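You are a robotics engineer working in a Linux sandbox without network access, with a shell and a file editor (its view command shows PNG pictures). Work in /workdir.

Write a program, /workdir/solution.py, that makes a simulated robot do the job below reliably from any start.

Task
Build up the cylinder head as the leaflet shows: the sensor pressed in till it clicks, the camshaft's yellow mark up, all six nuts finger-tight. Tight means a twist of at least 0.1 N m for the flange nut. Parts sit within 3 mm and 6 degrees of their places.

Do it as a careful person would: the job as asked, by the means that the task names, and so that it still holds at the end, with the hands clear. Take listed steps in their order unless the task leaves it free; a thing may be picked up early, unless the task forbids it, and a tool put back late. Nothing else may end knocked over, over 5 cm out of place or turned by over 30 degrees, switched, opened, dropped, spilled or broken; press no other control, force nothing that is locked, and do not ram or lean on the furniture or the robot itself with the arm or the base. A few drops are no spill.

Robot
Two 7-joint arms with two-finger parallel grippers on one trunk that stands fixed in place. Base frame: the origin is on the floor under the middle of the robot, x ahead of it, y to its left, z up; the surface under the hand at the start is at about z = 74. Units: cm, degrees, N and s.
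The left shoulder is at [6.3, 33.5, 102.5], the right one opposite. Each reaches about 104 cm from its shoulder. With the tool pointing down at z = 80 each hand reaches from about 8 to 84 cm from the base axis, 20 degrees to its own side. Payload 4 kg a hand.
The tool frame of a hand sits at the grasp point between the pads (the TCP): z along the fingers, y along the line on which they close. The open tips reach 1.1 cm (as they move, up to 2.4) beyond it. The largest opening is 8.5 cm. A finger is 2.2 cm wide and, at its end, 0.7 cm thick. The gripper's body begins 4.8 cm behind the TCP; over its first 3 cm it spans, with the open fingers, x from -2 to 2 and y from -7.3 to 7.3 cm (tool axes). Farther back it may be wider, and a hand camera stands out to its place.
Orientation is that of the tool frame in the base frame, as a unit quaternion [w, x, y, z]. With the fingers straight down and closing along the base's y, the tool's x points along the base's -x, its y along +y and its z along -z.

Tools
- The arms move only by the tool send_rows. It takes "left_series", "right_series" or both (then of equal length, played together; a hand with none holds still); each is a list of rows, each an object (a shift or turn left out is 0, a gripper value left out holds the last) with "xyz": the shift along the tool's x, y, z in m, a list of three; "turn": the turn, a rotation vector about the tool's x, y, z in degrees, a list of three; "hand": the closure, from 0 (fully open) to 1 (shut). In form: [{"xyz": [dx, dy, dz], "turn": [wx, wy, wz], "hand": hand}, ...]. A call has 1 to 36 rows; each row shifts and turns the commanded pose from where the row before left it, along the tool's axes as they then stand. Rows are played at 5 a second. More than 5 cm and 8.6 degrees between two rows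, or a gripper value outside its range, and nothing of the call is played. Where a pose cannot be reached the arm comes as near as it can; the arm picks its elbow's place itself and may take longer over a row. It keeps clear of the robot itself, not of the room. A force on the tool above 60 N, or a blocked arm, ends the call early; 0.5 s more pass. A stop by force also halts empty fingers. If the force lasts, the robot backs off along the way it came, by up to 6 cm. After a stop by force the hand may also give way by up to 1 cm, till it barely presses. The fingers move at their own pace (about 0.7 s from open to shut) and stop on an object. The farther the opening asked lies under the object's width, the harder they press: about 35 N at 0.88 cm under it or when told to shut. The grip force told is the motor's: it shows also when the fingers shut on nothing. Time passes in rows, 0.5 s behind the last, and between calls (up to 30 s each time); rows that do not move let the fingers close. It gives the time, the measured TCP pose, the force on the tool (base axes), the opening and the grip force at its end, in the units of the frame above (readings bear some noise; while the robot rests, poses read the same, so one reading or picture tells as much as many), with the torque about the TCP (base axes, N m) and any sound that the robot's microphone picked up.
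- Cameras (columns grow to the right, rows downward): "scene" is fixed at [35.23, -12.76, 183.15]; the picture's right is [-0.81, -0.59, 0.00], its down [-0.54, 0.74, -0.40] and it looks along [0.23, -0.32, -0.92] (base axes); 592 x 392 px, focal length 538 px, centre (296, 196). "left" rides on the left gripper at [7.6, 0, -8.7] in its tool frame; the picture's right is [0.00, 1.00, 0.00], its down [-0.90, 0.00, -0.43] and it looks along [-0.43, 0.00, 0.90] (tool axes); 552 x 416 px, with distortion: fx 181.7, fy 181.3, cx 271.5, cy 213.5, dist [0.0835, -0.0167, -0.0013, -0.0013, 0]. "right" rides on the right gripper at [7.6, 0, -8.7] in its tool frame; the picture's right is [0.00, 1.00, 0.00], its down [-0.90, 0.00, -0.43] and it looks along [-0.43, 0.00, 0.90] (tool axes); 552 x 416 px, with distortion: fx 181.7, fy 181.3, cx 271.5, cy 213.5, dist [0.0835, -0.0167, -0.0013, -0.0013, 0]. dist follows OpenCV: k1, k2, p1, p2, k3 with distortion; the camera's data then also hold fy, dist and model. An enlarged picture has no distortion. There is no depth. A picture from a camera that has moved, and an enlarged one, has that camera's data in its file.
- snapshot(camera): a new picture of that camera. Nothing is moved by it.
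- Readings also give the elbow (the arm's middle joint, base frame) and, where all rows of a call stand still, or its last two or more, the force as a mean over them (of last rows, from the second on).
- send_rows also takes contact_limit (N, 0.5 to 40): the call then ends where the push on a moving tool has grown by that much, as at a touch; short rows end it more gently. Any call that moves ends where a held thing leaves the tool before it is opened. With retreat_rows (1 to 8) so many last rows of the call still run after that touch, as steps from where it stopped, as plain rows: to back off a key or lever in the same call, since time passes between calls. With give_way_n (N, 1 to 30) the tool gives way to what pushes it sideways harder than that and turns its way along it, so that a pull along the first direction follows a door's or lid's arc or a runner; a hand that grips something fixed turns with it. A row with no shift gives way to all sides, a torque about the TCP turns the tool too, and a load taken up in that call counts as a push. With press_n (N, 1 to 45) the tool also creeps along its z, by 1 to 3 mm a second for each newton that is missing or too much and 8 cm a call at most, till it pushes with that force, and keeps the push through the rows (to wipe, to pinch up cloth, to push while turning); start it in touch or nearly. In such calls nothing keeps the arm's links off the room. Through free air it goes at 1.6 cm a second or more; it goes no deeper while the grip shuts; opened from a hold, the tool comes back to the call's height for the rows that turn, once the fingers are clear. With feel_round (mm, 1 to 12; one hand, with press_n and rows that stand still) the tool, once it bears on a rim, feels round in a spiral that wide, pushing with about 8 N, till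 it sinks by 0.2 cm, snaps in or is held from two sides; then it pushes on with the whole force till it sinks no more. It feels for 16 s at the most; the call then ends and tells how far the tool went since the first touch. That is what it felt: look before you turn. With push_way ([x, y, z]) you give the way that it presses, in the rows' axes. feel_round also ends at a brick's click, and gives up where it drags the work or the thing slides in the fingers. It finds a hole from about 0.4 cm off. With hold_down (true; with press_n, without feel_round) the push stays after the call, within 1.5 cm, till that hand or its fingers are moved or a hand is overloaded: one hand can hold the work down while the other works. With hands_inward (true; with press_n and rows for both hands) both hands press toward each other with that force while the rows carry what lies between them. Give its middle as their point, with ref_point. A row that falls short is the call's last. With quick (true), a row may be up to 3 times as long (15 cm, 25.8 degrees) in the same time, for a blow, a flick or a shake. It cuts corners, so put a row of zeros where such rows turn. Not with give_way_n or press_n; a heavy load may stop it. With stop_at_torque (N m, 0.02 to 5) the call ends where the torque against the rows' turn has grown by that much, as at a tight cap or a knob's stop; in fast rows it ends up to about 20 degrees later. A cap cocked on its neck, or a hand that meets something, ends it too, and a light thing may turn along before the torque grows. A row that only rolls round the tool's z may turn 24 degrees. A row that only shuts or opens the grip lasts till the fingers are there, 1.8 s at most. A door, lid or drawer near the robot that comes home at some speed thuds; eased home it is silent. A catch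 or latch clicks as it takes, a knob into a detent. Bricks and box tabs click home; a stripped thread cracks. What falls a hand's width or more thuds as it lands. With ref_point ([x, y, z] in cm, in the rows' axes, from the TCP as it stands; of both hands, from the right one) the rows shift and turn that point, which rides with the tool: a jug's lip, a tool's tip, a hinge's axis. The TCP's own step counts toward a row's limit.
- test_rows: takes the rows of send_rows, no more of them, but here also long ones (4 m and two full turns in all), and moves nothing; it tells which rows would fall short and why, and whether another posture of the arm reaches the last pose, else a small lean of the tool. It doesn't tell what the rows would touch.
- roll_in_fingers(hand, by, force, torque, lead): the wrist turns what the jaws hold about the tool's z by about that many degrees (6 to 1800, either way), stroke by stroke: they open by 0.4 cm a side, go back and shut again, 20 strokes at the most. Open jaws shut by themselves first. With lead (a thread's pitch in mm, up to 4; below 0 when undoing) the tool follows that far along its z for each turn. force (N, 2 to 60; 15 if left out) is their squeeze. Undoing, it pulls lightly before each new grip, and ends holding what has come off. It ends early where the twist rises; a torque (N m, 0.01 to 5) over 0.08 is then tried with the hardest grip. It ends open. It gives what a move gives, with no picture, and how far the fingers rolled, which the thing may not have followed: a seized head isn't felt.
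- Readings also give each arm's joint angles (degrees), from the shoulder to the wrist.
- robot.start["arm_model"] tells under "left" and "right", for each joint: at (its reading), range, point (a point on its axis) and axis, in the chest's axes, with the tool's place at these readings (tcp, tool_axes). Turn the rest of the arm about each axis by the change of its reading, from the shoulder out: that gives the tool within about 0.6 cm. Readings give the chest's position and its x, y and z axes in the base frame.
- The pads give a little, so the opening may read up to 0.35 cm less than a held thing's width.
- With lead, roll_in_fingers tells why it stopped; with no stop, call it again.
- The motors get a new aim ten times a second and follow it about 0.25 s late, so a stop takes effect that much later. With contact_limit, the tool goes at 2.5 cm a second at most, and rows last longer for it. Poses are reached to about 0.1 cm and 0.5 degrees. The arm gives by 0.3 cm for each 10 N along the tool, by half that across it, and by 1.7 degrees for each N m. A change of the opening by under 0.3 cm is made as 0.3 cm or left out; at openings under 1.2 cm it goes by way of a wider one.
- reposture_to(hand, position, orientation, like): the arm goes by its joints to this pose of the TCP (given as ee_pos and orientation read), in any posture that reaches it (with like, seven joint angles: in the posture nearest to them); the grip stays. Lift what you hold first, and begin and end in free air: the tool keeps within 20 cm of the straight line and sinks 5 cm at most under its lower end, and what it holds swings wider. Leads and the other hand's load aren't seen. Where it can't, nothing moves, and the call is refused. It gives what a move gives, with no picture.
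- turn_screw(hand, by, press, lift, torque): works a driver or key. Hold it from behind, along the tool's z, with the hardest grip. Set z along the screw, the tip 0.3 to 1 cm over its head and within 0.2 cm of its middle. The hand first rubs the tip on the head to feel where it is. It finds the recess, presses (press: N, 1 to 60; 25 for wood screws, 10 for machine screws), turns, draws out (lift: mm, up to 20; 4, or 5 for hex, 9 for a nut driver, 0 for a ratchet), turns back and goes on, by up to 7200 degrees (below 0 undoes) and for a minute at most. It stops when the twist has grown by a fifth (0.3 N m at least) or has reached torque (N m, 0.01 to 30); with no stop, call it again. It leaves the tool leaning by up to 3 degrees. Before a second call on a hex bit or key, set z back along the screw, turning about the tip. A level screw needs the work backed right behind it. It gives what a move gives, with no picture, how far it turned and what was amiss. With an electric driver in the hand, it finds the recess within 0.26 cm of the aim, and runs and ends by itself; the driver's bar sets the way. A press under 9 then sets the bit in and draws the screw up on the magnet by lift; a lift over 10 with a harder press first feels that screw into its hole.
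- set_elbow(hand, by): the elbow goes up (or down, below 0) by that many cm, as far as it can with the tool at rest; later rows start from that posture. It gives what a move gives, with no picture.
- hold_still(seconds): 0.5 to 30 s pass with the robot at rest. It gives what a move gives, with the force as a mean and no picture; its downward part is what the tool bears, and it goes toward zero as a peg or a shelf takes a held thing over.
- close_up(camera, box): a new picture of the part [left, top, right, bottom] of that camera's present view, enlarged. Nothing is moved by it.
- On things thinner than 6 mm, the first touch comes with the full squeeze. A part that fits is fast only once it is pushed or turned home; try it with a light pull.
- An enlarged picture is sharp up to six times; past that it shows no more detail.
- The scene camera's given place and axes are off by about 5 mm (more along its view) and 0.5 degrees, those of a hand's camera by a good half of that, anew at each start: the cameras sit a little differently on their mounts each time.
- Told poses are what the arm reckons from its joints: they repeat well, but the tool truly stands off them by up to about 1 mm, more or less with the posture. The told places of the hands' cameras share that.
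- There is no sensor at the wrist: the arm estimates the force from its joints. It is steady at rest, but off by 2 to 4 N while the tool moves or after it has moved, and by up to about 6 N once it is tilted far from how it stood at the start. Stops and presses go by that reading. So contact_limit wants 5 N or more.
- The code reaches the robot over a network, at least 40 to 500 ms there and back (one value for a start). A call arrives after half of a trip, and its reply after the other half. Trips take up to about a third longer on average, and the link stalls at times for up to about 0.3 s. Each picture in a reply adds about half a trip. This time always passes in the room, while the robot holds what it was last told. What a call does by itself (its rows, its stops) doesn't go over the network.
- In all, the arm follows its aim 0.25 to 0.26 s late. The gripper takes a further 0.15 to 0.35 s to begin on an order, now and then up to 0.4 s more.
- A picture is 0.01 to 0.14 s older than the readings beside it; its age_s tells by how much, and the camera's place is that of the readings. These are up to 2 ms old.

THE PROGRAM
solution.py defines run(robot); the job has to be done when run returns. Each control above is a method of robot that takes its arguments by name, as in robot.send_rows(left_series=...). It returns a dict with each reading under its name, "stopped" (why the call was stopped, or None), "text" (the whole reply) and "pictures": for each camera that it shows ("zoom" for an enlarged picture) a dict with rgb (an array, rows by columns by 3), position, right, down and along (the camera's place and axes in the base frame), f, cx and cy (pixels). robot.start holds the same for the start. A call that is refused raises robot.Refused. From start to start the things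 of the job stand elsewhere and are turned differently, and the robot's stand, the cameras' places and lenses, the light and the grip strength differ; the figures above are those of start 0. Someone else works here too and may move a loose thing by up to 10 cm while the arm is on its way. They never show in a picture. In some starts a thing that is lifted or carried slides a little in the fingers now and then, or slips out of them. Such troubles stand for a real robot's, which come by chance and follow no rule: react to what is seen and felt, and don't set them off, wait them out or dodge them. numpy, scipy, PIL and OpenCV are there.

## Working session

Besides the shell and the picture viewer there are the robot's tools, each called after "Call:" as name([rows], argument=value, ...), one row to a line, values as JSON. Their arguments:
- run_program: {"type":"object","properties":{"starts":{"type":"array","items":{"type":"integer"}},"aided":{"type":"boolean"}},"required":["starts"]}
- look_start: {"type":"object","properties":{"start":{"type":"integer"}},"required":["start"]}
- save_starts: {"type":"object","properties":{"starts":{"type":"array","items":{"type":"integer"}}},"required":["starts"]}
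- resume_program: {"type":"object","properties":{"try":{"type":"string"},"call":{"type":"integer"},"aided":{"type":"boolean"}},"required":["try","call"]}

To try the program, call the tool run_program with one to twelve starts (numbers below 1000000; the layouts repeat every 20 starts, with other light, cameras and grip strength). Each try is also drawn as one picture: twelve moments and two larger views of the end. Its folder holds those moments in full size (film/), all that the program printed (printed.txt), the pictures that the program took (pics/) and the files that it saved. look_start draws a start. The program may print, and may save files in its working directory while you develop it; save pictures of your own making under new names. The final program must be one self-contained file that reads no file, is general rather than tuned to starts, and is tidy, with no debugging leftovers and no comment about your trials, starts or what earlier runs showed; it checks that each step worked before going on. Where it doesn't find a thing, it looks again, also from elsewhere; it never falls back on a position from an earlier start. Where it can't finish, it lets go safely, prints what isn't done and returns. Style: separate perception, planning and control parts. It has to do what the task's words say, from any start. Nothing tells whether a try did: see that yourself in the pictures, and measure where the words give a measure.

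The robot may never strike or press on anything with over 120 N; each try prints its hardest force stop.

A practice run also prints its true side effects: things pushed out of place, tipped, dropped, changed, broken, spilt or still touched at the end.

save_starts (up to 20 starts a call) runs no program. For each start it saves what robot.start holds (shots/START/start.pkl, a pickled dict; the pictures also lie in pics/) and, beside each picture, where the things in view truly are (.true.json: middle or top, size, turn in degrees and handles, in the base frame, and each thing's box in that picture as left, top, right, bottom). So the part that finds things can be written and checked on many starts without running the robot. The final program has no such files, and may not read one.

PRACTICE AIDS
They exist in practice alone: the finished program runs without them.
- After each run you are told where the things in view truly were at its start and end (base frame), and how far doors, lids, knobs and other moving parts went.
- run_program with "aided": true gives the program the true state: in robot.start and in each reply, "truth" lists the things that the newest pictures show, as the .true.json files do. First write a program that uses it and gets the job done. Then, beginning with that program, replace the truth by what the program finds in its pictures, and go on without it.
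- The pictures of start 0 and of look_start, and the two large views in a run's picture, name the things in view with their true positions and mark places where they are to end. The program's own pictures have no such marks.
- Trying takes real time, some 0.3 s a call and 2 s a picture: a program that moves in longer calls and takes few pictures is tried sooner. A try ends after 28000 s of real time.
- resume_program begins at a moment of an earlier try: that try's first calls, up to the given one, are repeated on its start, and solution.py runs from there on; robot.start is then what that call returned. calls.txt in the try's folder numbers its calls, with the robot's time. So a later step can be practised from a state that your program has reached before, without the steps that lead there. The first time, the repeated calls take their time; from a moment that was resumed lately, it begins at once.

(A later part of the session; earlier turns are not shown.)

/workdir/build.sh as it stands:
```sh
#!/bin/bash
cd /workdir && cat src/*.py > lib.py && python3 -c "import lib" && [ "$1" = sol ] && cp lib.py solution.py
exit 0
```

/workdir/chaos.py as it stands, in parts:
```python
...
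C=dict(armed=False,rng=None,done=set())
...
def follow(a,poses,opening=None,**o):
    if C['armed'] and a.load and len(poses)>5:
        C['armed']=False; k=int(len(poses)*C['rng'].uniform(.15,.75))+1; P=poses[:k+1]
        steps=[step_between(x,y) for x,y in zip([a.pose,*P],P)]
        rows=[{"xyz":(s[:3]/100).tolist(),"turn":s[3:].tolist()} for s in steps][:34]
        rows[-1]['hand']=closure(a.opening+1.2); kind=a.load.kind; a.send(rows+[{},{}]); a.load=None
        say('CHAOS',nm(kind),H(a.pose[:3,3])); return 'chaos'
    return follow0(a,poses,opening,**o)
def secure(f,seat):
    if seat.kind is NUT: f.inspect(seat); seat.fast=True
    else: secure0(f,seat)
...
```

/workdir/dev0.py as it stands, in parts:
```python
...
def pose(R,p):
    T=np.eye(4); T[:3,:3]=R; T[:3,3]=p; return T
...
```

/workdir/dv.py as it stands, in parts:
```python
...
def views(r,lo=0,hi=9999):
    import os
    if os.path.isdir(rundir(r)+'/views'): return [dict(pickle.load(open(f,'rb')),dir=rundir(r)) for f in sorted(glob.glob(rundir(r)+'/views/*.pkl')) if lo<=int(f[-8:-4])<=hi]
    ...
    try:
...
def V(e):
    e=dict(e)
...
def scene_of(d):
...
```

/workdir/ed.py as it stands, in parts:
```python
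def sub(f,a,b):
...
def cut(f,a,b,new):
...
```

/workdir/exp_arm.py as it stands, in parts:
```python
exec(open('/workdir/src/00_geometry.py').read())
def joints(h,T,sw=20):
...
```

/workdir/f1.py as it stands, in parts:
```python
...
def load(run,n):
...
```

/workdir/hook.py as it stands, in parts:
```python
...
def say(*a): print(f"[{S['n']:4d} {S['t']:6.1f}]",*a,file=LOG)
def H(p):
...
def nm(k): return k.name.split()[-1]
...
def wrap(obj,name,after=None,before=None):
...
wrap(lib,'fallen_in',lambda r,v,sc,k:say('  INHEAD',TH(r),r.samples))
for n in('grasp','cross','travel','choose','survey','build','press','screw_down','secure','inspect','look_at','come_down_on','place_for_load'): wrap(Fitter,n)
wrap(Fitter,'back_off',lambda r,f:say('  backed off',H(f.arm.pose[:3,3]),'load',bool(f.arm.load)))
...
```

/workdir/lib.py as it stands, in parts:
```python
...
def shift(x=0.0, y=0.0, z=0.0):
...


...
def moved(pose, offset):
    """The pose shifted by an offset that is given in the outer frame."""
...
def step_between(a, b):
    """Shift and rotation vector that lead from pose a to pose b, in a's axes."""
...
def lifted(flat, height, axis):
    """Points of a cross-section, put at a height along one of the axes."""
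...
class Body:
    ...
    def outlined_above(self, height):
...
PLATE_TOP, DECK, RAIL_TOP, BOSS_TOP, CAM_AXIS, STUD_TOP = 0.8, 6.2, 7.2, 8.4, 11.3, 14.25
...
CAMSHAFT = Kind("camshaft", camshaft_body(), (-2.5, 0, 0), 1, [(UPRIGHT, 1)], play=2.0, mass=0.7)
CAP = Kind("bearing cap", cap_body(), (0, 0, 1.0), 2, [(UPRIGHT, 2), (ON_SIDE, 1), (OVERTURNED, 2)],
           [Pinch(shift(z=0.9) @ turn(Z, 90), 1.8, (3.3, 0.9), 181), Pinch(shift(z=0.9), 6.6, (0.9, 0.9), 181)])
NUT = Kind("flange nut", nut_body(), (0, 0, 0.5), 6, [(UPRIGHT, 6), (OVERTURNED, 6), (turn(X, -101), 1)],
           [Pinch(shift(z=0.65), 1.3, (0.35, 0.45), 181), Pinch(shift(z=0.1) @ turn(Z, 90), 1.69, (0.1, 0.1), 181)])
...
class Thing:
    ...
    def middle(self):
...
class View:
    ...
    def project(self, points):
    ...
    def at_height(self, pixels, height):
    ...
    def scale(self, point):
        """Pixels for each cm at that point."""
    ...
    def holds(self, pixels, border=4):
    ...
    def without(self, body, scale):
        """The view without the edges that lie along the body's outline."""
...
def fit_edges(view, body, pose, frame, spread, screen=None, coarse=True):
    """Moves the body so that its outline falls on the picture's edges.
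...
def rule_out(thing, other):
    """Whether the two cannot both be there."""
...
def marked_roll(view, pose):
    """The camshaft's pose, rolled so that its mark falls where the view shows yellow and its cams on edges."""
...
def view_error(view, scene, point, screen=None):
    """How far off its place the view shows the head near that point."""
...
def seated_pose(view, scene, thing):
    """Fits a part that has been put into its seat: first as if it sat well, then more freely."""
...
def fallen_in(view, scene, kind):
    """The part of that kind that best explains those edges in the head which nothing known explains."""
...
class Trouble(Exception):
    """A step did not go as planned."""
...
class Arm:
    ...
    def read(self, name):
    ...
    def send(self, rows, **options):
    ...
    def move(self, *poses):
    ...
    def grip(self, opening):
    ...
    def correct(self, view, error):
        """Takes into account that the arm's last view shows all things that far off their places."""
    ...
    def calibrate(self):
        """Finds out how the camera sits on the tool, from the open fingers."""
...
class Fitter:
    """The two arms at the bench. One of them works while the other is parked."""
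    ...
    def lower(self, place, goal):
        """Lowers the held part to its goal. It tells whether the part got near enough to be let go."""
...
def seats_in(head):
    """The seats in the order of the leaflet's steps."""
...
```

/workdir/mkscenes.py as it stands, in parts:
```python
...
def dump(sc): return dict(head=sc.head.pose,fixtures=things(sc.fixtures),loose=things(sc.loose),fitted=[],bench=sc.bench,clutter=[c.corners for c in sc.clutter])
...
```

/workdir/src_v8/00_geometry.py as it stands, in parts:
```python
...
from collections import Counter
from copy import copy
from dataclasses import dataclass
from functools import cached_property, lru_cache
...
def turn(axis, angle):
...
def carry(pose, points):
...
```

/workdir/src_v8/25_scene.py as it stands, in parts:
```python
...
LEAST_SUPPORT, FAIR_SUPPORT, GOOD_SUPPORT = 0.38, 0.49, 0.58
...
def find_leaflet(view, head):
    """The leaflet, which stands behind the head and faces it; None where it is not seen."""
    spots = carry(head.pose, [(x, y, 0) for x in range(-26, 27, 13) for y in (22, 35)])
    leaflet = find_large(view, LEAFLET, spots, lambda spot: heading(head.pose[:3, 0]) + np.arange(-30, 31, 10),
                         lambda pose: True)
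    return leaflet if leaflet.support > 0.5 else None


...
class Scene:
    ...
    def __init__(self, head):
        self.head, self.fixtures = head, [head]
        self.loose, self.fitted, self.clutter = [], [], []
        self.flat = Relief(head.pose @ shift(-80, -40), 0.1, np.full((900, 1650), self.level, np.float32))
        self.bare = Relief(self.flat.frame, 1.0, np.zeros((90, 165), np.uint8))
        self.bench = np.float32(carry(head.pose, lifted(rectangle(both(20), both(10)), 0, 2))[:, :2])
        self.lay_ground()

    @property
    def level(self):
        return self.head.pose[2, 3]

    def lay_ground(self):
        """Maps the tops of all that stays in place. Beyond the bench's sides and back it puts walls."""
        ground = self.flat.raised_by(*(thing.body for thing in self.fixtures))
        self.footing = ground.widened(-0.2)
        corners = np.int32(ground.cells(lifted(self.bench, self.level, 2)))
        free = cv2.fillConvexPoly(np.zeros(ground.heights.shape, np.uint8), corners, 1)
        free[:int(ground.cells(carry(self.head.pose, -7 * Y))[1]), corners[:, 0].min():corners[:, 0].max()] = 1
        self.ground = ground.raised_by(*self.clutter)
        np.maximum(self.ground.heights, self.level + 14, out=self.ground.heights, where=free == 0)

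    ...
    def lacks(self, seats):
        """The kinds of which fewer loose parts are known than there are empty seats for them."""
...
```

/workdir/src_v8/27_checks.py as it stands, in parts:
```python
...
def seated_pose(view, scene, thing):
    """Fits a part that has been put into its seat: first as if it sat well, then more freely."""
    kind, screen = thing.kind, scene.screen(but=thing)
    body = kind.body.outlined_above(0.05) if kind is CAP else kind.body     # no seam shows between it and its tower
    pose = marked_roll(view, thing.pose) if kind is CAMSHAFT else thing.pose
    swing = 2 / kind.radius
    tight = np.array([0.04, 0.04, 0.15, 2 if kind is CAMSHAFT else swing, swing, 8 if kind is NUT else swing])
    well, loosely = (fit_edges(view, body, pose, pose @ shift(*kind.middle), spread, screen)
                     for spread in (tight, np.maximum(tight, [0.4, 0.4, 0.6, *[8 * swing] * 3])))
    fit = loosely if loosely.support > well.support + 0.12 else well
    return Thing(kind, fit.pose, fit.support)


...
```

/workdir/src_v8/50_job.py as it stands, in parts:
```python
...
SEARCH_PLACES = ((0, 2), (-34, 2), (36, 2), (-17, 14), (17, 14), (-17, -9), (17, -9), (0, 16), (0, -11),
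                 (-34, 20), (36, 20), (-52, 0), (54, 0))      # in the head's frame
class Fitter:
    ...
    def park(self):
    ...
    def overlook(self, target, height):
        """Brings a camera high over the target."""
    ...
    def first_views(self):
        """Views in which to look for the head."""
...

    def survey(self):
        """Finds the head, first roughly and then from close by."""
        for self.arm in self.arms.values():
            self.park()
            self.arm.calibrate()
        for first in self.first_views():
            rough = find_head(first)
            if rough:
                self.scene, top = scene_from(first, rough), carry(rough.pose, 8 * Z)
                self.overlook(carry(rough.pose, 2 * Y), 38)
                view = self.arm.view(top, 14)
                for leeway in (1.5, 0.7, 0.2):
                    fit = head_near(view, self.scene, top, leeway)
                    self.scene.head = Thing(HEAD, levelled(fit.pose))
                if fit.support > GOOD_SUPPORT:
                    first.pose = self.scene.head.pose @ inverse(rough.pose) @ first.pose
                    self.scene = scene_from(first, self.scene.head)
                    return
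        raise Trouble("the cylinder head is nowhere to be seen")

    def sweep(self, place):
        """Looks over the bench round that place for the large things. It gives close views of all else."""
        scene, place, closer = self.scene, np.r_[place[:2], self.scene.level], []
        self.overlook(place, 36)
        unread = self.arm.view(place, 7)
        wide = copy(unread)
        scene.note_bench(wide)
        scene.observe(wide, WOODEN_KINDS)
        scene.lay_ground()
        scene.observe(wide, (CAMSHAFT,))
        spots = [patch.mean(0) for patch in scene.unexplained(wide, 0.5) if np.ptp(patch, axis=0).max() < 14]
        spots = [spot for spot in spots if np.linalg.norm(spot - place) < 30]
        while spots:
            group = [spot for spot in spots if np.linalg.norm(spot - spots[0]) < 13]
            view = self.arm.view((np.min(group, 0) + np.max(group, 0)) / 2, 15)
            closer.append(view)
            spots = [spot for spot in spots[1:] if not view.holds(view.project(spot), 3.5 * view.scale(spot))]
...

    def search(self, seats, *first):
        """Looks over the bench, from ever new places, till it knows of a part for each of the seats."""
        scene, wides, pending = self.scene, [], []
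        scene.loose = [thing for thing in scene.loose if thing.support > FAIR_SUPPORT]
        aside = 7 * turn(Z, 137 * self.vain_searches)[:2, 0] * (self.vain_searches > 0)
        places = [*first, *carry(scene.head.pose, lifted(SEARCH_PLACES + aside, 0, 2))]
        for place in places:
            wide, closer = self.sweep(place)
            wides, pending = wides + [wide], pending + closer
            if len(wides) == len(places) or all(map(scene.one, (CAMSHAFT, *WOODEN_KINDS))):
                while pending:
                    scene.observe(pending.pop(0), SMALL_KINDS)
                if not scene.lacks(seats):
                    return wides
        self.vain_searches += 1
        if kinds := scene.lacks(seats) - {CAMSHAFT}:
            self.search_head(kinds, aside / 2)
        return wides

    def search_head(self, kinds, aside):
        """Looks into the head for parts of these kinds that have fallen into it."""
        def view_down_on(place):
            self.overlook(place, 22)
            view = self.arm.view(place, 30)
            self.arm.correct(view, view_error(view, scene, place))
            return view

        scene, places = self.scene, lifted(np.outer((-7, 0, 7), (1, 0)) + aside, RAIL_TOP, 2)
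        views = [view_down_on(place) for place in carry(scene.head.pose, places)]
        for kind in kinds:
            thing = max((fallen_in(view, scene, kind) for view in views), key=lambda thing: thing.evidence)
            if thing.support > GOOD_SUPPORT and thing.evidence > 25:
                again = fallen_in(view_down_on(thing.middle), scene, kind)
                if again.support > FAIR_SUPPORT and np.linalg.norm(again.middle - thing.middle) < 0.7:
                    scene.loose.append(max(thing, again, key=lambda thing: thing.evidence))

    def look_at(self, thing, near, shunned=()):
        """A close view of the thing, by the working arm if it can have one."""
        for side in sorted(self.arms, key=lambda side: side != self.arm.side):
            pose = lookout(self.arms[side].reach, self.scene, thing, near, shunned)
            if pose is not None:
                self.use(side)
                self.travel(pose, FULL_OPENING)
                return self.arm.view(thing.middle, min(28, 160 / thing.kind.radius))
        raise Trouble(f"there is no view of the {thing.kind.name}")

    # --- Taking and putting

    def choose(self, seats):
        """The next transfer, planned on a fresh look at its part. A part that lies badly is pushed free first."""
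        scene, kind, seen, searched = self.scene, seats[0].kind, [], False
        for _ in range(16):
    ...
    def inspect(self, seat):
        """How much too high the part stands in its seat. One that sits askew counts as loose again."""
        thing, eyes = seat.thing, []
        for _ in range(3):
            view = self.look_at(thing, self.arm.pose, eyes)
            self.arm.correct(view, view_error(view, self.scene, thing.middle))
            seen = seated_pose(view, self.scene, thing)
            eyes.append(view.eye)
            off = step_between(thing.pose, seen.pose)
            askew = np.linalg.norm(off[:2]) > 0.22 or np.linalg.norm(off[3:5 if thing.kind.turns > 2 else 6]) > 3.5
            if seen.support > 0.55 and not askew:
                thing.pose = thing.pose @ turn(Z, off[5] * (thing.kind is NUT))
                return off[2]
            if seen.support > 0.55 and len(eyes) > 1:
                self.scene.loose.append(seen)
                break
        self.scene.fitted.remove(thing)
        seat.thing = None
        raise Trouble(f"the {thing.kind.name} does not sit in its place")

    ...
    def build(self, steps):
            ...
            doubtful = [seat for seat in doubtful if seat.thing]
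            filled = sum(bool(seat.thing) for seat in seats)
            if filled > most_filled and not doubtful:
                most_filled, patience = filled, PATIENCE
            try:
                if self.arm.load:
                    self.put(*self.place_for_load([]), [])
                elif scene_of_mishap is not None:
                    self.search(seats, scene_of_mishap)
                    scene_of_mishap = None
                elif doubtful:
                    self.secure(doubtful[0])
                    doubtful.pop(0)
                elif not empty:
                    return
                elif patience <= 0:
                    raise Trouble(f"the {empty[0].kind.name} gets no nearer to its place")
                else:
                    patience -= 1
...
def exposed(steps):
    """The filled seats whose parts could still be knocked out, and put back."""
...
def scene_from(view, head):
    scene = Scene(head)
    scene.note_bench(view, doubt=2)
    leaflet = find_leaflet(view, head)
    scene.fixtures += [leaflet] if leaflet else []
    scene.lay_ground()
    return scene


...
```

View /workdir/v/m.png

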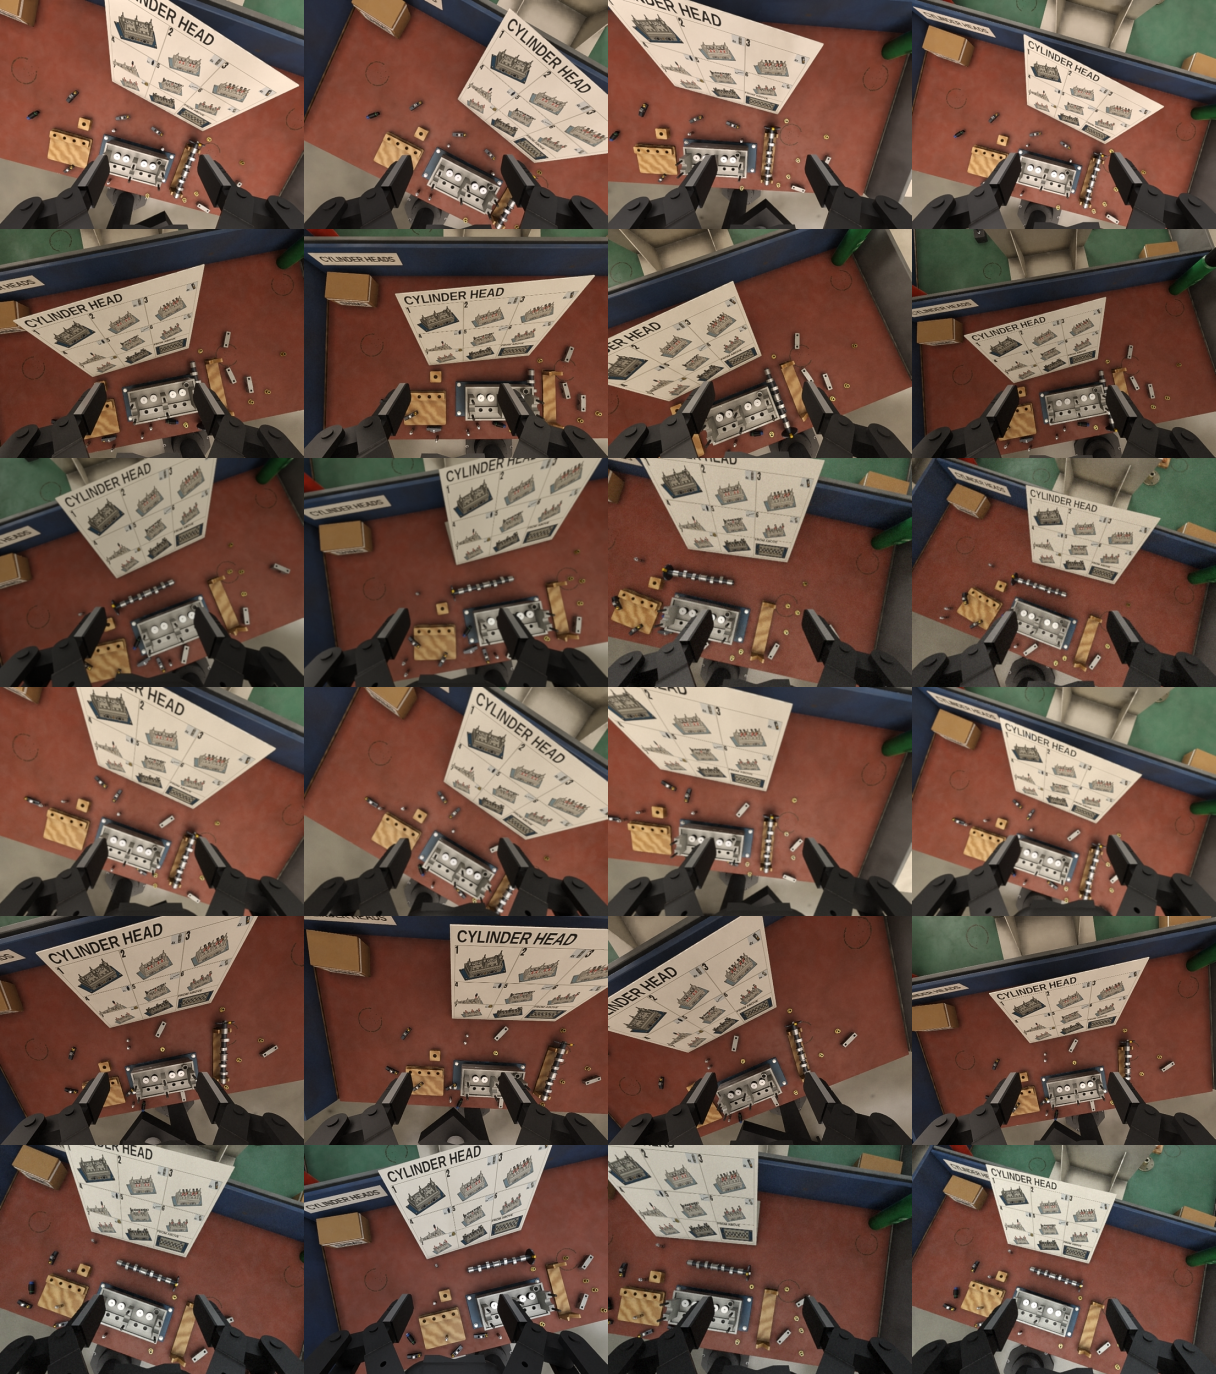

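```bash
cd /workdir && python3 - <<'E'
from ed import *
sub('25_scene.py','return leaflet if leaflet.support > 0.5 else None','return leaflet if leaflet.support > 0.65 else None')
sub('00_geometry.py','from copy import copy\n','from contextlib import suppress\nfrom copy import copy\n')
sub('50_job.py','''    def survey(self):
        """Finds the head, first roughly and then from close by."""
        for self.arm in self.arms.values():
            self.park()
            self.arm.calibrate()
        for first in self.first_views():''','''    def locate_head(self):
        """Finds the head, first roughly and then from close by."""
        for first in self.first_views():''')
sub('50_job.py','''        raise Trouble("the cylinder head is nowhere to be seen")
''','''        raise Trouble("the cylinder head is nowhere to be seen")

    def locate_leaflet(self):
        """Finds the leaflet, of which the arms have to keep clear."""
        for place in carry(self.scene.head.pose, [(x, 29, 0) for x in (0, -16, 16)]):
            self.overlook(place, 58)
            if leaflet := find_leaflet(self.arm.view(place, 1), self.scene.head):
                self.scene.fixtures.append(leaflet)
                self.scene.lay_ground()
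                return

    def survey(self):
        for self.arm in self.arms.values():
            self.park()
            self.arm.calibrate()
        self.locate_head()
        self.locate_leaflet()
''')
sub('50_job.py','''    leaflet = find_leaflet(view, head)
    scene.fixtures += [leaflet] if leaflet else []
''','')
cut('50_job.py','''        self.vain_searches += 1
''','''    def look_at(''','''        self.vain_searches += 1
        return wides

    def search_seats(self, seats, place, within):
        """Looks whether a missing part has dropped into one of the empty seats that lie so near that place."""
        for seat in seats:
            if self.scene.lacks(seats) and not seat.thing and np.linalg.norm(seat.pose[:2, 3] - place[:2]) < within:
                seat.thing = Thing(seat.kind, seat.pose)
                self.scene.fitted.append(seat.thing)
                with suppress(Trouble):
                    self.inspect(seat)

    def search_head(self, kind):
        """Looks into the head for a part of that kind that has fallen into it."""
        def view_down_on(place):
            self.overlook(place, 22)
            view = self.arm.view(place, 30)
            self.arm.correct(view, view_error(view, scene, place))
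            return view

        scene, places = self.scene, lifted(np.outer((-7, 0, 7), (1, 0)) + self.sidestep / 2, RAIL_TOP, 2)
        thing = max((fallen_in(view_down_on(place), scene, kind) for place in carry(scene.head.pose, places)),
                    key=lambda thing: thing.evidence)
        if thing.support > GOOD_SUPPORT and thing.evidence > 25:
            again = fallen_in(view_down_on(thing.middle), scene, kind)
            if again.support > FAIR_SUPPORT and np.linalg.norm(again.middle - thing.middle) < 0.7:
                scene.loose.append(max(thing, again, key=lambda thing: thing.evidence))

    def take_stock(self, seats, due, place):
        """Looks for what is missing after a mishap at that place; `due` are the seats that are to be filled next."""
        self.search_seats(due, place, 4)
        self.search(seats, place)
        self.search_seats(due, place, np.inf)
        for kind in self.scene.lacks(seats) - {CAMSHAFT}:
            self.search_head(kind)

''')
sub('50_job.py','''        aside = 7 * turn(Z, 137 * self.vain_searches)[:2, 0] * (self.vain_searches > 0)
        places = [*first, *carry(scene.head.pose, lifted(SEARCH_PLACES + aside, 0, 2))]
''','''        places = [*first, *carry(scene.head.pose, lifted(SEARCH_PLACES + self.sidestep, 0, 2))]
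''')
sub('50_job.py','''    def search(self, seats, *first):''','''    @property
    def sidestep(self):
        """How far beside the usual places to look from, after searches that were in vain."""
        return 7 * turn(Z, 137 * self.vain_searches)[:2, 0] * (self.vain_searches > 0)

    def search(self, seats, *first):''')
sub('50_job.py','''                    self.search(seats, scene_of_mishap)
                    scene_of_mishap = None
''','''                    self.take_stock(seats, empty, scene_of_mishap)
                    scene_of_mishap, doubtful = None, exposed(steps)
''')
E
./build.sh; sed -n '/def build/,/def stand_clear/p' src/50_job.py; ls runs | tail -50 | tr '\n' ' '; for d in runs/*/views; do echo -n "$d $(ls $d | wc -l); "; done
```

```text
    def build(self, steps):
        """Fills the seats step by step. After a mishap it takes stock and goes on."""
        seats = [seat for step in steps for seat in step]
        for wide in self.search(seats):
            self.scene.note_clutter(copy(wide))
        self.scene.lay_ground()
        doubtful, scene_of_mishap, most_filled, patience = [], None, 0, PATIENCE
        while True:
            empty = next(filter(None, ([seat for seat in step if not seat.thing] for step in steps)), [])
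            doubtful = [seat for seat in doubtful if seat.thing]
            filled = sum(bool(seat.thing) for seat in seats)
            if filled > most_filled and not doubtful:
                most_filled, patience = filled, PATIENCE
            try:
                if self.arm.load:
                    self.put(*self.place_for_load([]), [])
                elif scene_of_mishap is not None:
                    self.take_stock(seats, empty, scene_of_mishap)
                    scene_of_mishap, doubtful = None, exposed(steps)
                elif doubtful:
                    self.secure(doubtful[0])
                    doubtful.pop(0)
                elif not empty:
                    return
                elif patience <= 0:
                    raise Trouble(f"the {empty[0].kind.name} gets no nearer to its place")
                else:
                    patience -= 1
                    transfer = self.choose(empty)
                    self.take(transfer)
                    place = self.put(transfer.seat, transfer.goal, empty)
                    if place in empty:
                        doubtful = [place] + [seat for seat in exposed(steps) if len(empty) == 1 and seat is not place]
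            except Trouble:
                patience -= 1
                scene_of_mishap, doubtful = self.arm.pose[:3, 3], exposed(steps)
                self.back_off()
                if patience <= 0 or self.vain_searches > MOST_VAIN_SEARCHES:
                    raise

    def stand_clear(self):
026_start51 026_start53 026_start54 026_start55 026_start59 026_start64 026_start78 027_start61 027_start62 027_start65 027_start69 027_start73 027_start75 027_start84 027_start98 028_start10 028_start11 028_start14 028_start16 028_start3 028_start8 029_start100 029_start104 029_start107 029_start111 029_start118 029_start119 030_start101 030_start106 030_start108 030_start112 030_start114 030_start115 031_start10 031_start13 031_start3 031_start6 032_start121 032_start122 032_start123 032_start125 032_start128 032_start134 033_start134 034_start112 034_start134 034_start40 034_start56 034_start58 034_start84 runs/022_start43/views 13; runs/022_start46/views 13; runs/022_start50/views 13; runs/025_start31/views 30; runs/025_start44/views 53; runs/025_start47/views 35; runs/025_start64/views 17; runs/026_start41/views 50; runs/026_start42/views 48; runs/026_start45/views 58; runs/026_start48/views 49; runs/026_start49/views 45; runs/026_start51/views 61; runs/026_start53/views 51; runs/026_start54/views 64; runs/026_start55/views 63; runs/026_start59/views 47; runs/026_start64/views 50; runs/026_start78/views 44; runs/027_start61/views 133; runs/027_start62/views 117; runs/027_start65/views 132; runs/027_start69/views 131; runs/027_start73/views 145; runs/027_start75/views 140; runs/027_start84/views 54; runs/027_start98/views 50; runs/028_start10/views 54; runs/028_start11/views 51; runs/028_start14/views 43; runs/028_start16/views 63; runs/028_start3/views 43; runs/028_start8/views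 50; runs/029_start100/views 131; runs/029_start104/views 127; runs/029_start107/views 120; runs/029_start111/views 142; runs/029_start118/views 155; runs/029_start119/views 122; runs/030_start101/views 222; runs/030_start106/views 185; runs/030_start108/views 341; runs/030_start112/views 356; runs/030_start114/views 221; runs/030_start115/views 377; runs/031_start10/views 111; runs/031_start13/views 61; runs/031_start3/views 65; runs/031_start6/views 90; runs/033_start134/views 37; runs/034_start112/views 5; runs/034_start134/views 5; runs/034_start40/views 5; runs/034_start56/views 5; runs/034_start58/views 5; runs/034_start84/views 5; 
```

```bash
cd /workdir && export OMP_NUM_THREADS=1 OPENBLAS_NUM_THREADS=1; cat > g5.py <<'E'
"""false positives of seated_pose on empty seats"""
from dv import *
from collections import defaultdict
D=defaultdict(list)
for r in sys.argv[1:]:
    for e in views(r):
        if 'inspect' not in e['tag']: continue
        sc=scene_of(e['scene']); v=V(e); steps=seats_in(sc.head.pose); last=sc.fitted[-1]
        a=view_error(v,sc,v.at_height(v.size/2,83)); v.pose=moved(v.pose,-a)
        em=[[s for s in st if not any(t.kind is s.kind and np.linalg.norm(t.pose[:2,3]-s.pose[:2,3])<1 for t in sc.fitted)] for st in steps]
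        for s in next(filter(None,em),[]):
            t=Thing(s.kind,s.pose)
            if not v.holds(v.project(t.middle),40): continue
            seen=seated_pose(v,sc,t); off=step_between(t.pose,seen.pose)
            askew=np.linalg.norm(off[:2])>0.22 or np.linalg.norm(off[3:5 if t.kind.turns>2 else 6])>3.5
            D[s.kind.name].append((round(float(seen.support),2),bool(askew),round(float(off[2]),2),r[-3:],e['n']))
for k,L in D.items(): print(k,len(L),'median',np.median([x[0] for x in L]),sorted(L,reverse=True)[:6])
E
(python3 g5.py 029_start100 029_start104 029_start107 029_start111 029_start118 > /tmp/a.txt 2>&1 &) ; python3 g5.py 029_start119 027_start62 027_start65 027_start69 027_start73 027_start75; sleep 20; cat /tmp/a.txt
```

```text
lash adjuster 18 median 0.36 [(0.64, True, -0.51, 't65', 55), (0.53, False, -1.19, 't69', 43), (0.51, True, -0.1, 't62', 46), (0.49, True, 0.33, 't75', 80), (0.47, True, -0.61, '119', 65), (0.47, True, -1.21, '119', 47)]
roller follower 84 median 0.185 [(0.81, True, 0.38, 't65', 147), (0.6, True, 1.21, 't62', 152), (0.47, True, -0.3, '119', 108), (0.46, True, -0.26, 't75', 120), (0.43, True, 1.02, 't65', 131), (0.42, True, -0.46, 't62', 117)]
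sensor 15 median 0.51 [(0.78, True, -1.26, 't75', 225), (0.7, True, -0.98, 't73', 250), (0.63, True, -1.41, 't69', 211), (0.61, True, -0.39, 't73', 225), (0.6, True, -1.44, 't65', 180), (0.59, True, -0.88, 't65', 186)]
camshaft 25 median 0.21 [(0.81, True, -0.04, 't73', 314), (0.81, True, -0.04, 't73', 312), (0.81, True, -0.06, 't73', 310), (0.8, True, -0.06, 't73', 308), (0.26, True, -1.54, 't75', 268), (0.24, True, -0.0, 't73', 277)]
bearing cap 22 median 0.685 [(0.84, True, -1.29, 't75', 288), (0.79, True, -1.23, 't62', 255), (0.77, True, -1.06, '119', 252), (0.77, True, -1.1, 't73', 301), (0.76, True, -1.15, 't62', 255), (0.76, True, -1.2, 't62', 255)]
flange nut 84 median 0.265 [(0.64, True, -0.4, 't62', 309), (0.45, True, 0.37, 't62', 334), (0.42, True, -0.02, '119', 356), (0.42, True, -0.76, '119', 304), (0.38, True, 0.19, 't69', 333), (0.38, True, -0.16, 't69', 365)]
lash adjuster 14 median 0.365 [(0.55, True, -0.44, '118', 44), (0.49, True, 0.92, '104', 66), (0.47, True, -0.31, '118', 79), (0.42, True, -0.98, '107', 43), (0.4, False, -0.68, '104', 50), (0.39, True, 0.02, '111', 59)]
roller follower 86 median 0.18 [(0.71, True, -2.66, '111', 149), (0.59, True, 1.1, '104', 120), (0.55, True, 1.18, '104', 136), (0.55, True, 0.58, '107', 113), (0.52, True, 1.48, '100', 129), (0.49, True, 0.78, '107', 129)]
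sensor 10 median 0.41 [(0.59, True, -1.22, '100', 212), (0.53, True, -1.07, '118', 245), (0.52, True, -0.86, '107', 175), (0.49, True, -1.68, '111', 221), (0.47, True, -0.98, '100', 218), (0.35, True, -1.68, '111', 201)]
camshaft 17 median 0.21 [(0.25, True, -0.81, '118', 294), (0.24, True, 0.04, '100', 258), (0.23, True, 0.11, '111', 253), (0.23, True, 0.06, '107', 221), (0.22, True, 0.05, '118', 323), (0.22, True, 0.01, '104', 253)]
bearing cap 14 median 0.63 [(0.81, True, -0.97, '111', 271), (0.78, True, -1.27, '111', 271), (0.75, True, -0.91, '104', 304), (0.72, True, -1.1, '118', 364), (0.69, True, -1.43, '111', 271), (0.67, True, -1.33, '107', 244)]
flange nut 71 median 0.29 [(0.48, True, -0.32, '118', 507), (0.47, True, 0.0, '118', 441), (0.47, True, -0.28, '100', 330), (0.41, True, -0.52, '100', 348), (0.4, True, -0.1, '107', 363), (0.4, True, -0.5, '118', 457)]
```

```bash
cd /workdir && export OMP_NUM_THREADS=1 OPENBLAS_NUM_THREADS=1; cat > g6.py <<'E'
"""seated_pose variants on true and empty seats"""
from dv import *
from collections import defaultdict
def variants(view,scene,thing):
    kind, screen = thing.kind, scene.screen(but=thing)
    body = kind.body.outlined_above(0.05) if kind is CAP else kind.body
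    pose = marked_roll(view, thing.pose) if kind is CAMSHAFT else thing.pose
    swing = 2 / kind.radius
    tight = np.array([0.04, 0.04, 0.15, 2 if kind is CAMSHAFT else swing, swing, 8 if kind is NUT else swing])
    wide=np.maximum(tight, [0.4, 0.4, 0.6, *[8 * swing] * 3]); out=[]
    for v,sp in ((view,tight),(view,wide),(view.without(screen,view.scale(thing.middle)),wide)):
        f=fit_edges(v,body,pose,pose@shift(*kind.middle),sp,screen); off=step_between(thing.pose,f.pose)
        out.append((round(float(f.support),2),bool(np.linalg.norm(off[:2])>0.22 or np.linalg.norm(off[3:5 if kind.turns>2 else 6])>3.5),round(float(off[2]),2),f.samples))
    return out
D=[]
for r in sys.argv[2:]:
    for e in views(r):
        if 'inspect' not in e['tag']: continue
        sc=scene_of(e['scene']); v=V(e); steps=seats_in(sc.head.pose)
        last=min(sc.fitted,key=lambda t:np.linalg.norm(v.project(t.middle)-v.size/2))
        v.pose=moved(v.pose,-view_error(v,sc,last.middle))
        D.append((last.kind.name,True,r,e['n'],variants(v,sc,last)))
        em=[[s for s in st if not any(t.kind is s.kind and np.linalg.norm(t.pose[:2,3]-s.pose[:2,3])<1 for t in sc.fitted)] for st in steps]
        for s in next(filter(None,em),[]):
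            t=Thing(s.kind,s.pose)
            if v.holds(v.project(t.middle),40) and s.kind is not CAMSHAFT: D.append((s.kind.name,False,r,e['n'],variants(v,sc,t)))
pickle.dump(D,open(sys.argv[1],'wb'))
E
(python3 g6.py /tmp/a.pkl 029_start100 029_start104 029_start107 029_start111 029_start118 030_start101 > /tmp/a.txt 2>&1 &) ; time python3 g6.py /tmp/b.pkl 029_start119 027_start62 027_start65 027_start69 027_start73 027_start75; sleep 30; cat /tmp/a.txt
cat > g7.py <<'E'
import pickle,numpy as np
D=pickle.load(open('/tmp/a.pkl','rb'))+pickle.load(open('/tmp/b.pkl','rb'))
for k in sorted({d[0] for d in D}):
    for there in (True,False):
        L=[d for d in D if d[0]==k and d[1]==there]
        if not L: continue
        S=np.array([[v[0] for v in d[4]] for d in L])
        print(k,there,len(L),*(f"{n}:{np.percentile(S[:,i],[0,5,50,95,100]).round(2).tolist()}" for i,n in enumerate(('well','loose','reduced'))))
print('true, loose chosen or well low'); 
for d in [d for d in D if d[1] and (d[4][1][0]>d[4][0][0]+.12 or d[4][0][0]<.6)][:40]: print(d[0][-8:],d[2][-3:],d[3],d[4])
E
python3 g7.py
```

```text
bearing cap True 64 well:[0.81, 0.81, 0.86, 0.92, 0.94] loose:[0.8, 0.82, 0.89, 0.93, 0.95] reduced:[0.3, 0.36, 0.61, 0.67, 0.69]
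bearing cap False 41 well:[0.14, 0.16, 0.29, 0.42, 0.47] loose:[0.42, 0.46, 0.66, 0.79, 0.85] reduced:[0.1, 0.14, 0.57, 0.72, 0.74]
camshaft True 14 well:[0.65, 0.68, 0.73, 0.78, 0.79] loose:[0.65, 0.67, 0.74, 0.78, 0.79] reduced:[0.63, 0.63, 0.69, 0.72, 0.73]
flange nut True 141 well:[0.71, 0.76, 0.84, 0.92, 0.95] loose:[0.5, 0.76, 0.85, 0.92, 0.98] reduced:[0.17, 0.35, 0.54, 0.64, 0.73]
flange nut False 164 well:[0.12, 0.14, 0.24, 0.35, 0.45] loose:[0.06, 0.13, 0.27, 0.42, 0.57] reduced:[0.0, 0.02, 0.12, 0.26, 0.38]
lash adjuster True 100 well:[0.59, 0.6, 0.71, 0.82, 0.86] loose:[0.55, 0.6, 0.72, 0.84, 0.87] reduced:[0.0, 0.14, 0.4, 0.51, 0.56]
lash adjuster False 35 well:[0.0, 0.07, 0.2, 0.41, 0.48] loose:[0.07, 0.16, 0.34, 0.49, 0.59] reduced:[0.0, 0.0, 0.07, 0.27, 0.36]
roller follower True 174 well:[0.62, 0.7, 0.78, 0.84, 0.86] loose:[0.64, 0.7, 0.79, 0.85, 0.88] reduced:[0.52, 0.54, 0.61, 0.66, 0.68]
roller follower False 196 well:[0.05, 0.1, 0.15, 0.23, 0.28] loose:[0.0, 0.12, 0.24, 0.52, 0.81] reduced:[0.01, 0.07, 0.14, 0.24, 0.39]
sensor True 24 well:[0.79, 0.79, 0.86, 0.95, 0.95] loose:[0.76, 0.79, 0.86, 0.94, 0.94] reduced:[0.49, 0.5, 0.62, 0.72, 0.73]
sensor False 29 well:[0.0, 0.03, 0.15, 0.34, 0.35] loose:[0.0, 0.22, 0.41, 0.7, 0.72] reduced:[0.0, 0.0, 0.1, 0.29, 0.32]
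true, loose chosen or well low
adjuster 107 75 [(0.59, False, 0.02, 83), (0.64, False, 0.18, 87), (0.16, True, -0.05, 82)]
adjuster t65 71 [(0.59, False, 0.02, 80), (0.62, False, -0.04, 77), (0.38, False, -0.05, 76)]
real	3m18.409s
user	3m2.203s
sys	0m11.522s
```

```bash
cd /workdir && python3 - <<'E'
from ed import *
sub('27_checks.py','''    """Fits a part that has been put into its seat: first as if it sat well, then more freely."""
''','''    """Fits a part that has been put into its seat: first as if it sat well, then more freely.

    The free fit is void where it has sunk onto the seat's own edges or strayed onto a neighbour.
    """
''')
sub('27_checks.py','''    well, loosely = (fit_edges(view, body, pose, pose @ shift(*kind.middle), spread, screen)
                     for spread in (tight, np.maximum(tight, [0.4, 0.4, 0.6, *[8 * swing] * 3])))
    fit = loosely if loosely.support > well.support + 0.12 else well
    return Thing(kind, fit.pose, fit.support)
''','''    fits = (fit_edges(view, body, pose, pose @ shift(*kind.middle), spread, screen)
            for spread in (tight, np.maximum(tight, [0.4, 0.4, 0.6, *[8 * swing] * 3])))
    well, free = (Thing(kind, fit.pose, fit.support) for fit in fits)
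    void = free.middle[2] < thing.middle[2] - 0.35 or any(
        rule_out(free, other) for other in scene.fitted if other.kind is kind and other is not thing)
    return well if void or free.support < well.support + 0.12 else free
''')
sub('50_job.py','''        thing, eyes = seat.thing, []
''','''        thing, eyes, sightings = seat.thing, [], []
''')
sub('50_job.py','''            if seen.support > 0.55 and not askew:
                thing.pose = thing.pose @ turn(Z, off[5] * (thing.kind is NUT))
                return off[2]
            if seen.support > 0.55 and len(eyes) > 1:
                self.scene.loose.append(seen)
                break
''','''            if seen.support < 0.55:
                continue
            if not askew:
                thing.pose = thing.pose @ turn(Z, off[5] * (thing.kind is NUT))
                return off[2]
            if any(np.linalg.norm(seen.middle - earlier.middle) < 0.7 for earlier in sightings):
                self.scene.loose.append(seen)
                break
            sightings.append(seen)
''')
sub('./hook.py',"for n in('grasp',","wrap(Fitter,'search_seats',lambda r,f,s,p,w:say('  SEATS',w,[int(bool(x.thing)) for x in s]))\nfor n in('grasp',")
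E
./build.sh; cat chaos.py
```

```text
"""dev: the normal job, but parts are let go on the way now and then; nuts are not tightened"""
import sys; sys.path.insert(0,'/workdir'); import hook
from hook import *
lib.MOST_VAIN_SEARCHES=1; lib.PATIENCE=10
C=dict(armed=False,rng=None,done=set())
take0,follow0,secure0=Fitter.take,Arm.follow,Fitter.secure
def take(f,t):
    take0(f,t); key=(t.thing.kind,sum(x.kind is t.thing.kind for x in f.scene.fitted))
    p={ADJUSTER:.15,FOLLOWER:.5,SENSOR:.4,CAMSHAFT:0,CAP:.6,NUT:.7}[t.thing.kind]
    C['armed']=key not in C['done'] and C['rng'].random()<p; C['done'].add(key)
def follow(a,poses,opening=None,**o):
    if C['armed'] and a.load and len(poses)>5:
        C['armed']=False; k=int(len(poses)*C['rng'].uniform(.15,.75))+1; P=poses[:k+1]
        steps=[step_between(x,y) for x,y in zip([a.pose,*P],P)]
        rows=[{"xyz":(s[:3]/100).tolist(),"turn":s[3:].tolist()} for s in steps][:34]
        rows[-1]['hand']=closure(a.opening+1.2); kind=a.load.kind; a.send(rows+[{},{}]); a.load=None
        say('CHAOS',nm(kind),H(a.pose[:3,3])); return 'chaos'
    return follow0(a,poses,opening,**o)
def secure(f,seat):
    if seat.kind is NUT: f.inspect(seat); seat.fast=True
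    else: secure0(f,seat)
Fitter.take,Arm.follow,Fitter.secure=take,follow,secure
def go(robot):
    f=Fitter(robot); f.survey(); steps=[list(s) for s in seats_in(f.scene.head.pose)]; C['rng']=np.random.default_rng(int(abs(f.scene.head.pose[1,3])*1000))
    for _ in range(4):
        try: f.build(steps); break
        except Trouble as e:
            step=next(s for s in steps if any(not x.thing for x in s)); seat=next(x for x in step if not x.thing); step.remove(seat)
            say('GAVEUP',e,[TH(t) for t in f.scene.loose if t.kind is seat.kind]); f.vain_searches=0
            over={ADJUSTER:1,CAP:5}.get(seat.kind)
            if over: steps[over][:]=[x for x in steps[over] if abs(H(x.pose[:3,3])[0]-H(seat.pose[:3,3])[0])>1]
            if seat.kind is CAMSHAFT: break
    f.stand_clear()
def run(robot): hook.main(robot,go)
```

```bash
cd /workdir && python3 - <<'E'
s=open('chaos.py').read()
s=s.replace('but parts are let go on the way now and then','but parts are let go just above their seats now and then')
i=s.index('def follow('); j=s.index('def secure(')
s=s[:i]+'''def lower(f,place,goal):
    a=f.arm
    if C['armed'] and place.entry:
        C['armed']=False; kind=a.load.kind; a.grip(a.opening+.6); a.send([{}]*2); a.move(moved(a.pose,1.0*Z)); a.grip(0); a.load=None
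        say('CHAOS',nm(kind),H(a.pose[:3,3])); return False
    return lower0(f,place,goal)
'''+s[j:]
s=s.replace('take0,follow0,secure0=Fitter.take,Arm.follow,','take0,lower0,secure0=Fitter.take,Fitter.lower,').replace('Fitter.take,Arm.follow,Fitter.secure=take,follow,secure','Fitter.take,Fitter.lower,Fitter.secure=take,lower,secure')
s=s.replace('{ADJUSTER:.15,FOLLOWER:.5,SENSOR:.4,CAMSHAFT:0,CAP:.6,NUT:.7}','{ADJUSTER:.35,FOLLOWER:.5,SENSOR:.6,CAMSHAFT:.5,CAP:.5,NUT:.5}')
open('late.py','w').write(s)
E
cp late.py solution.py
```

```text
(no output)
```

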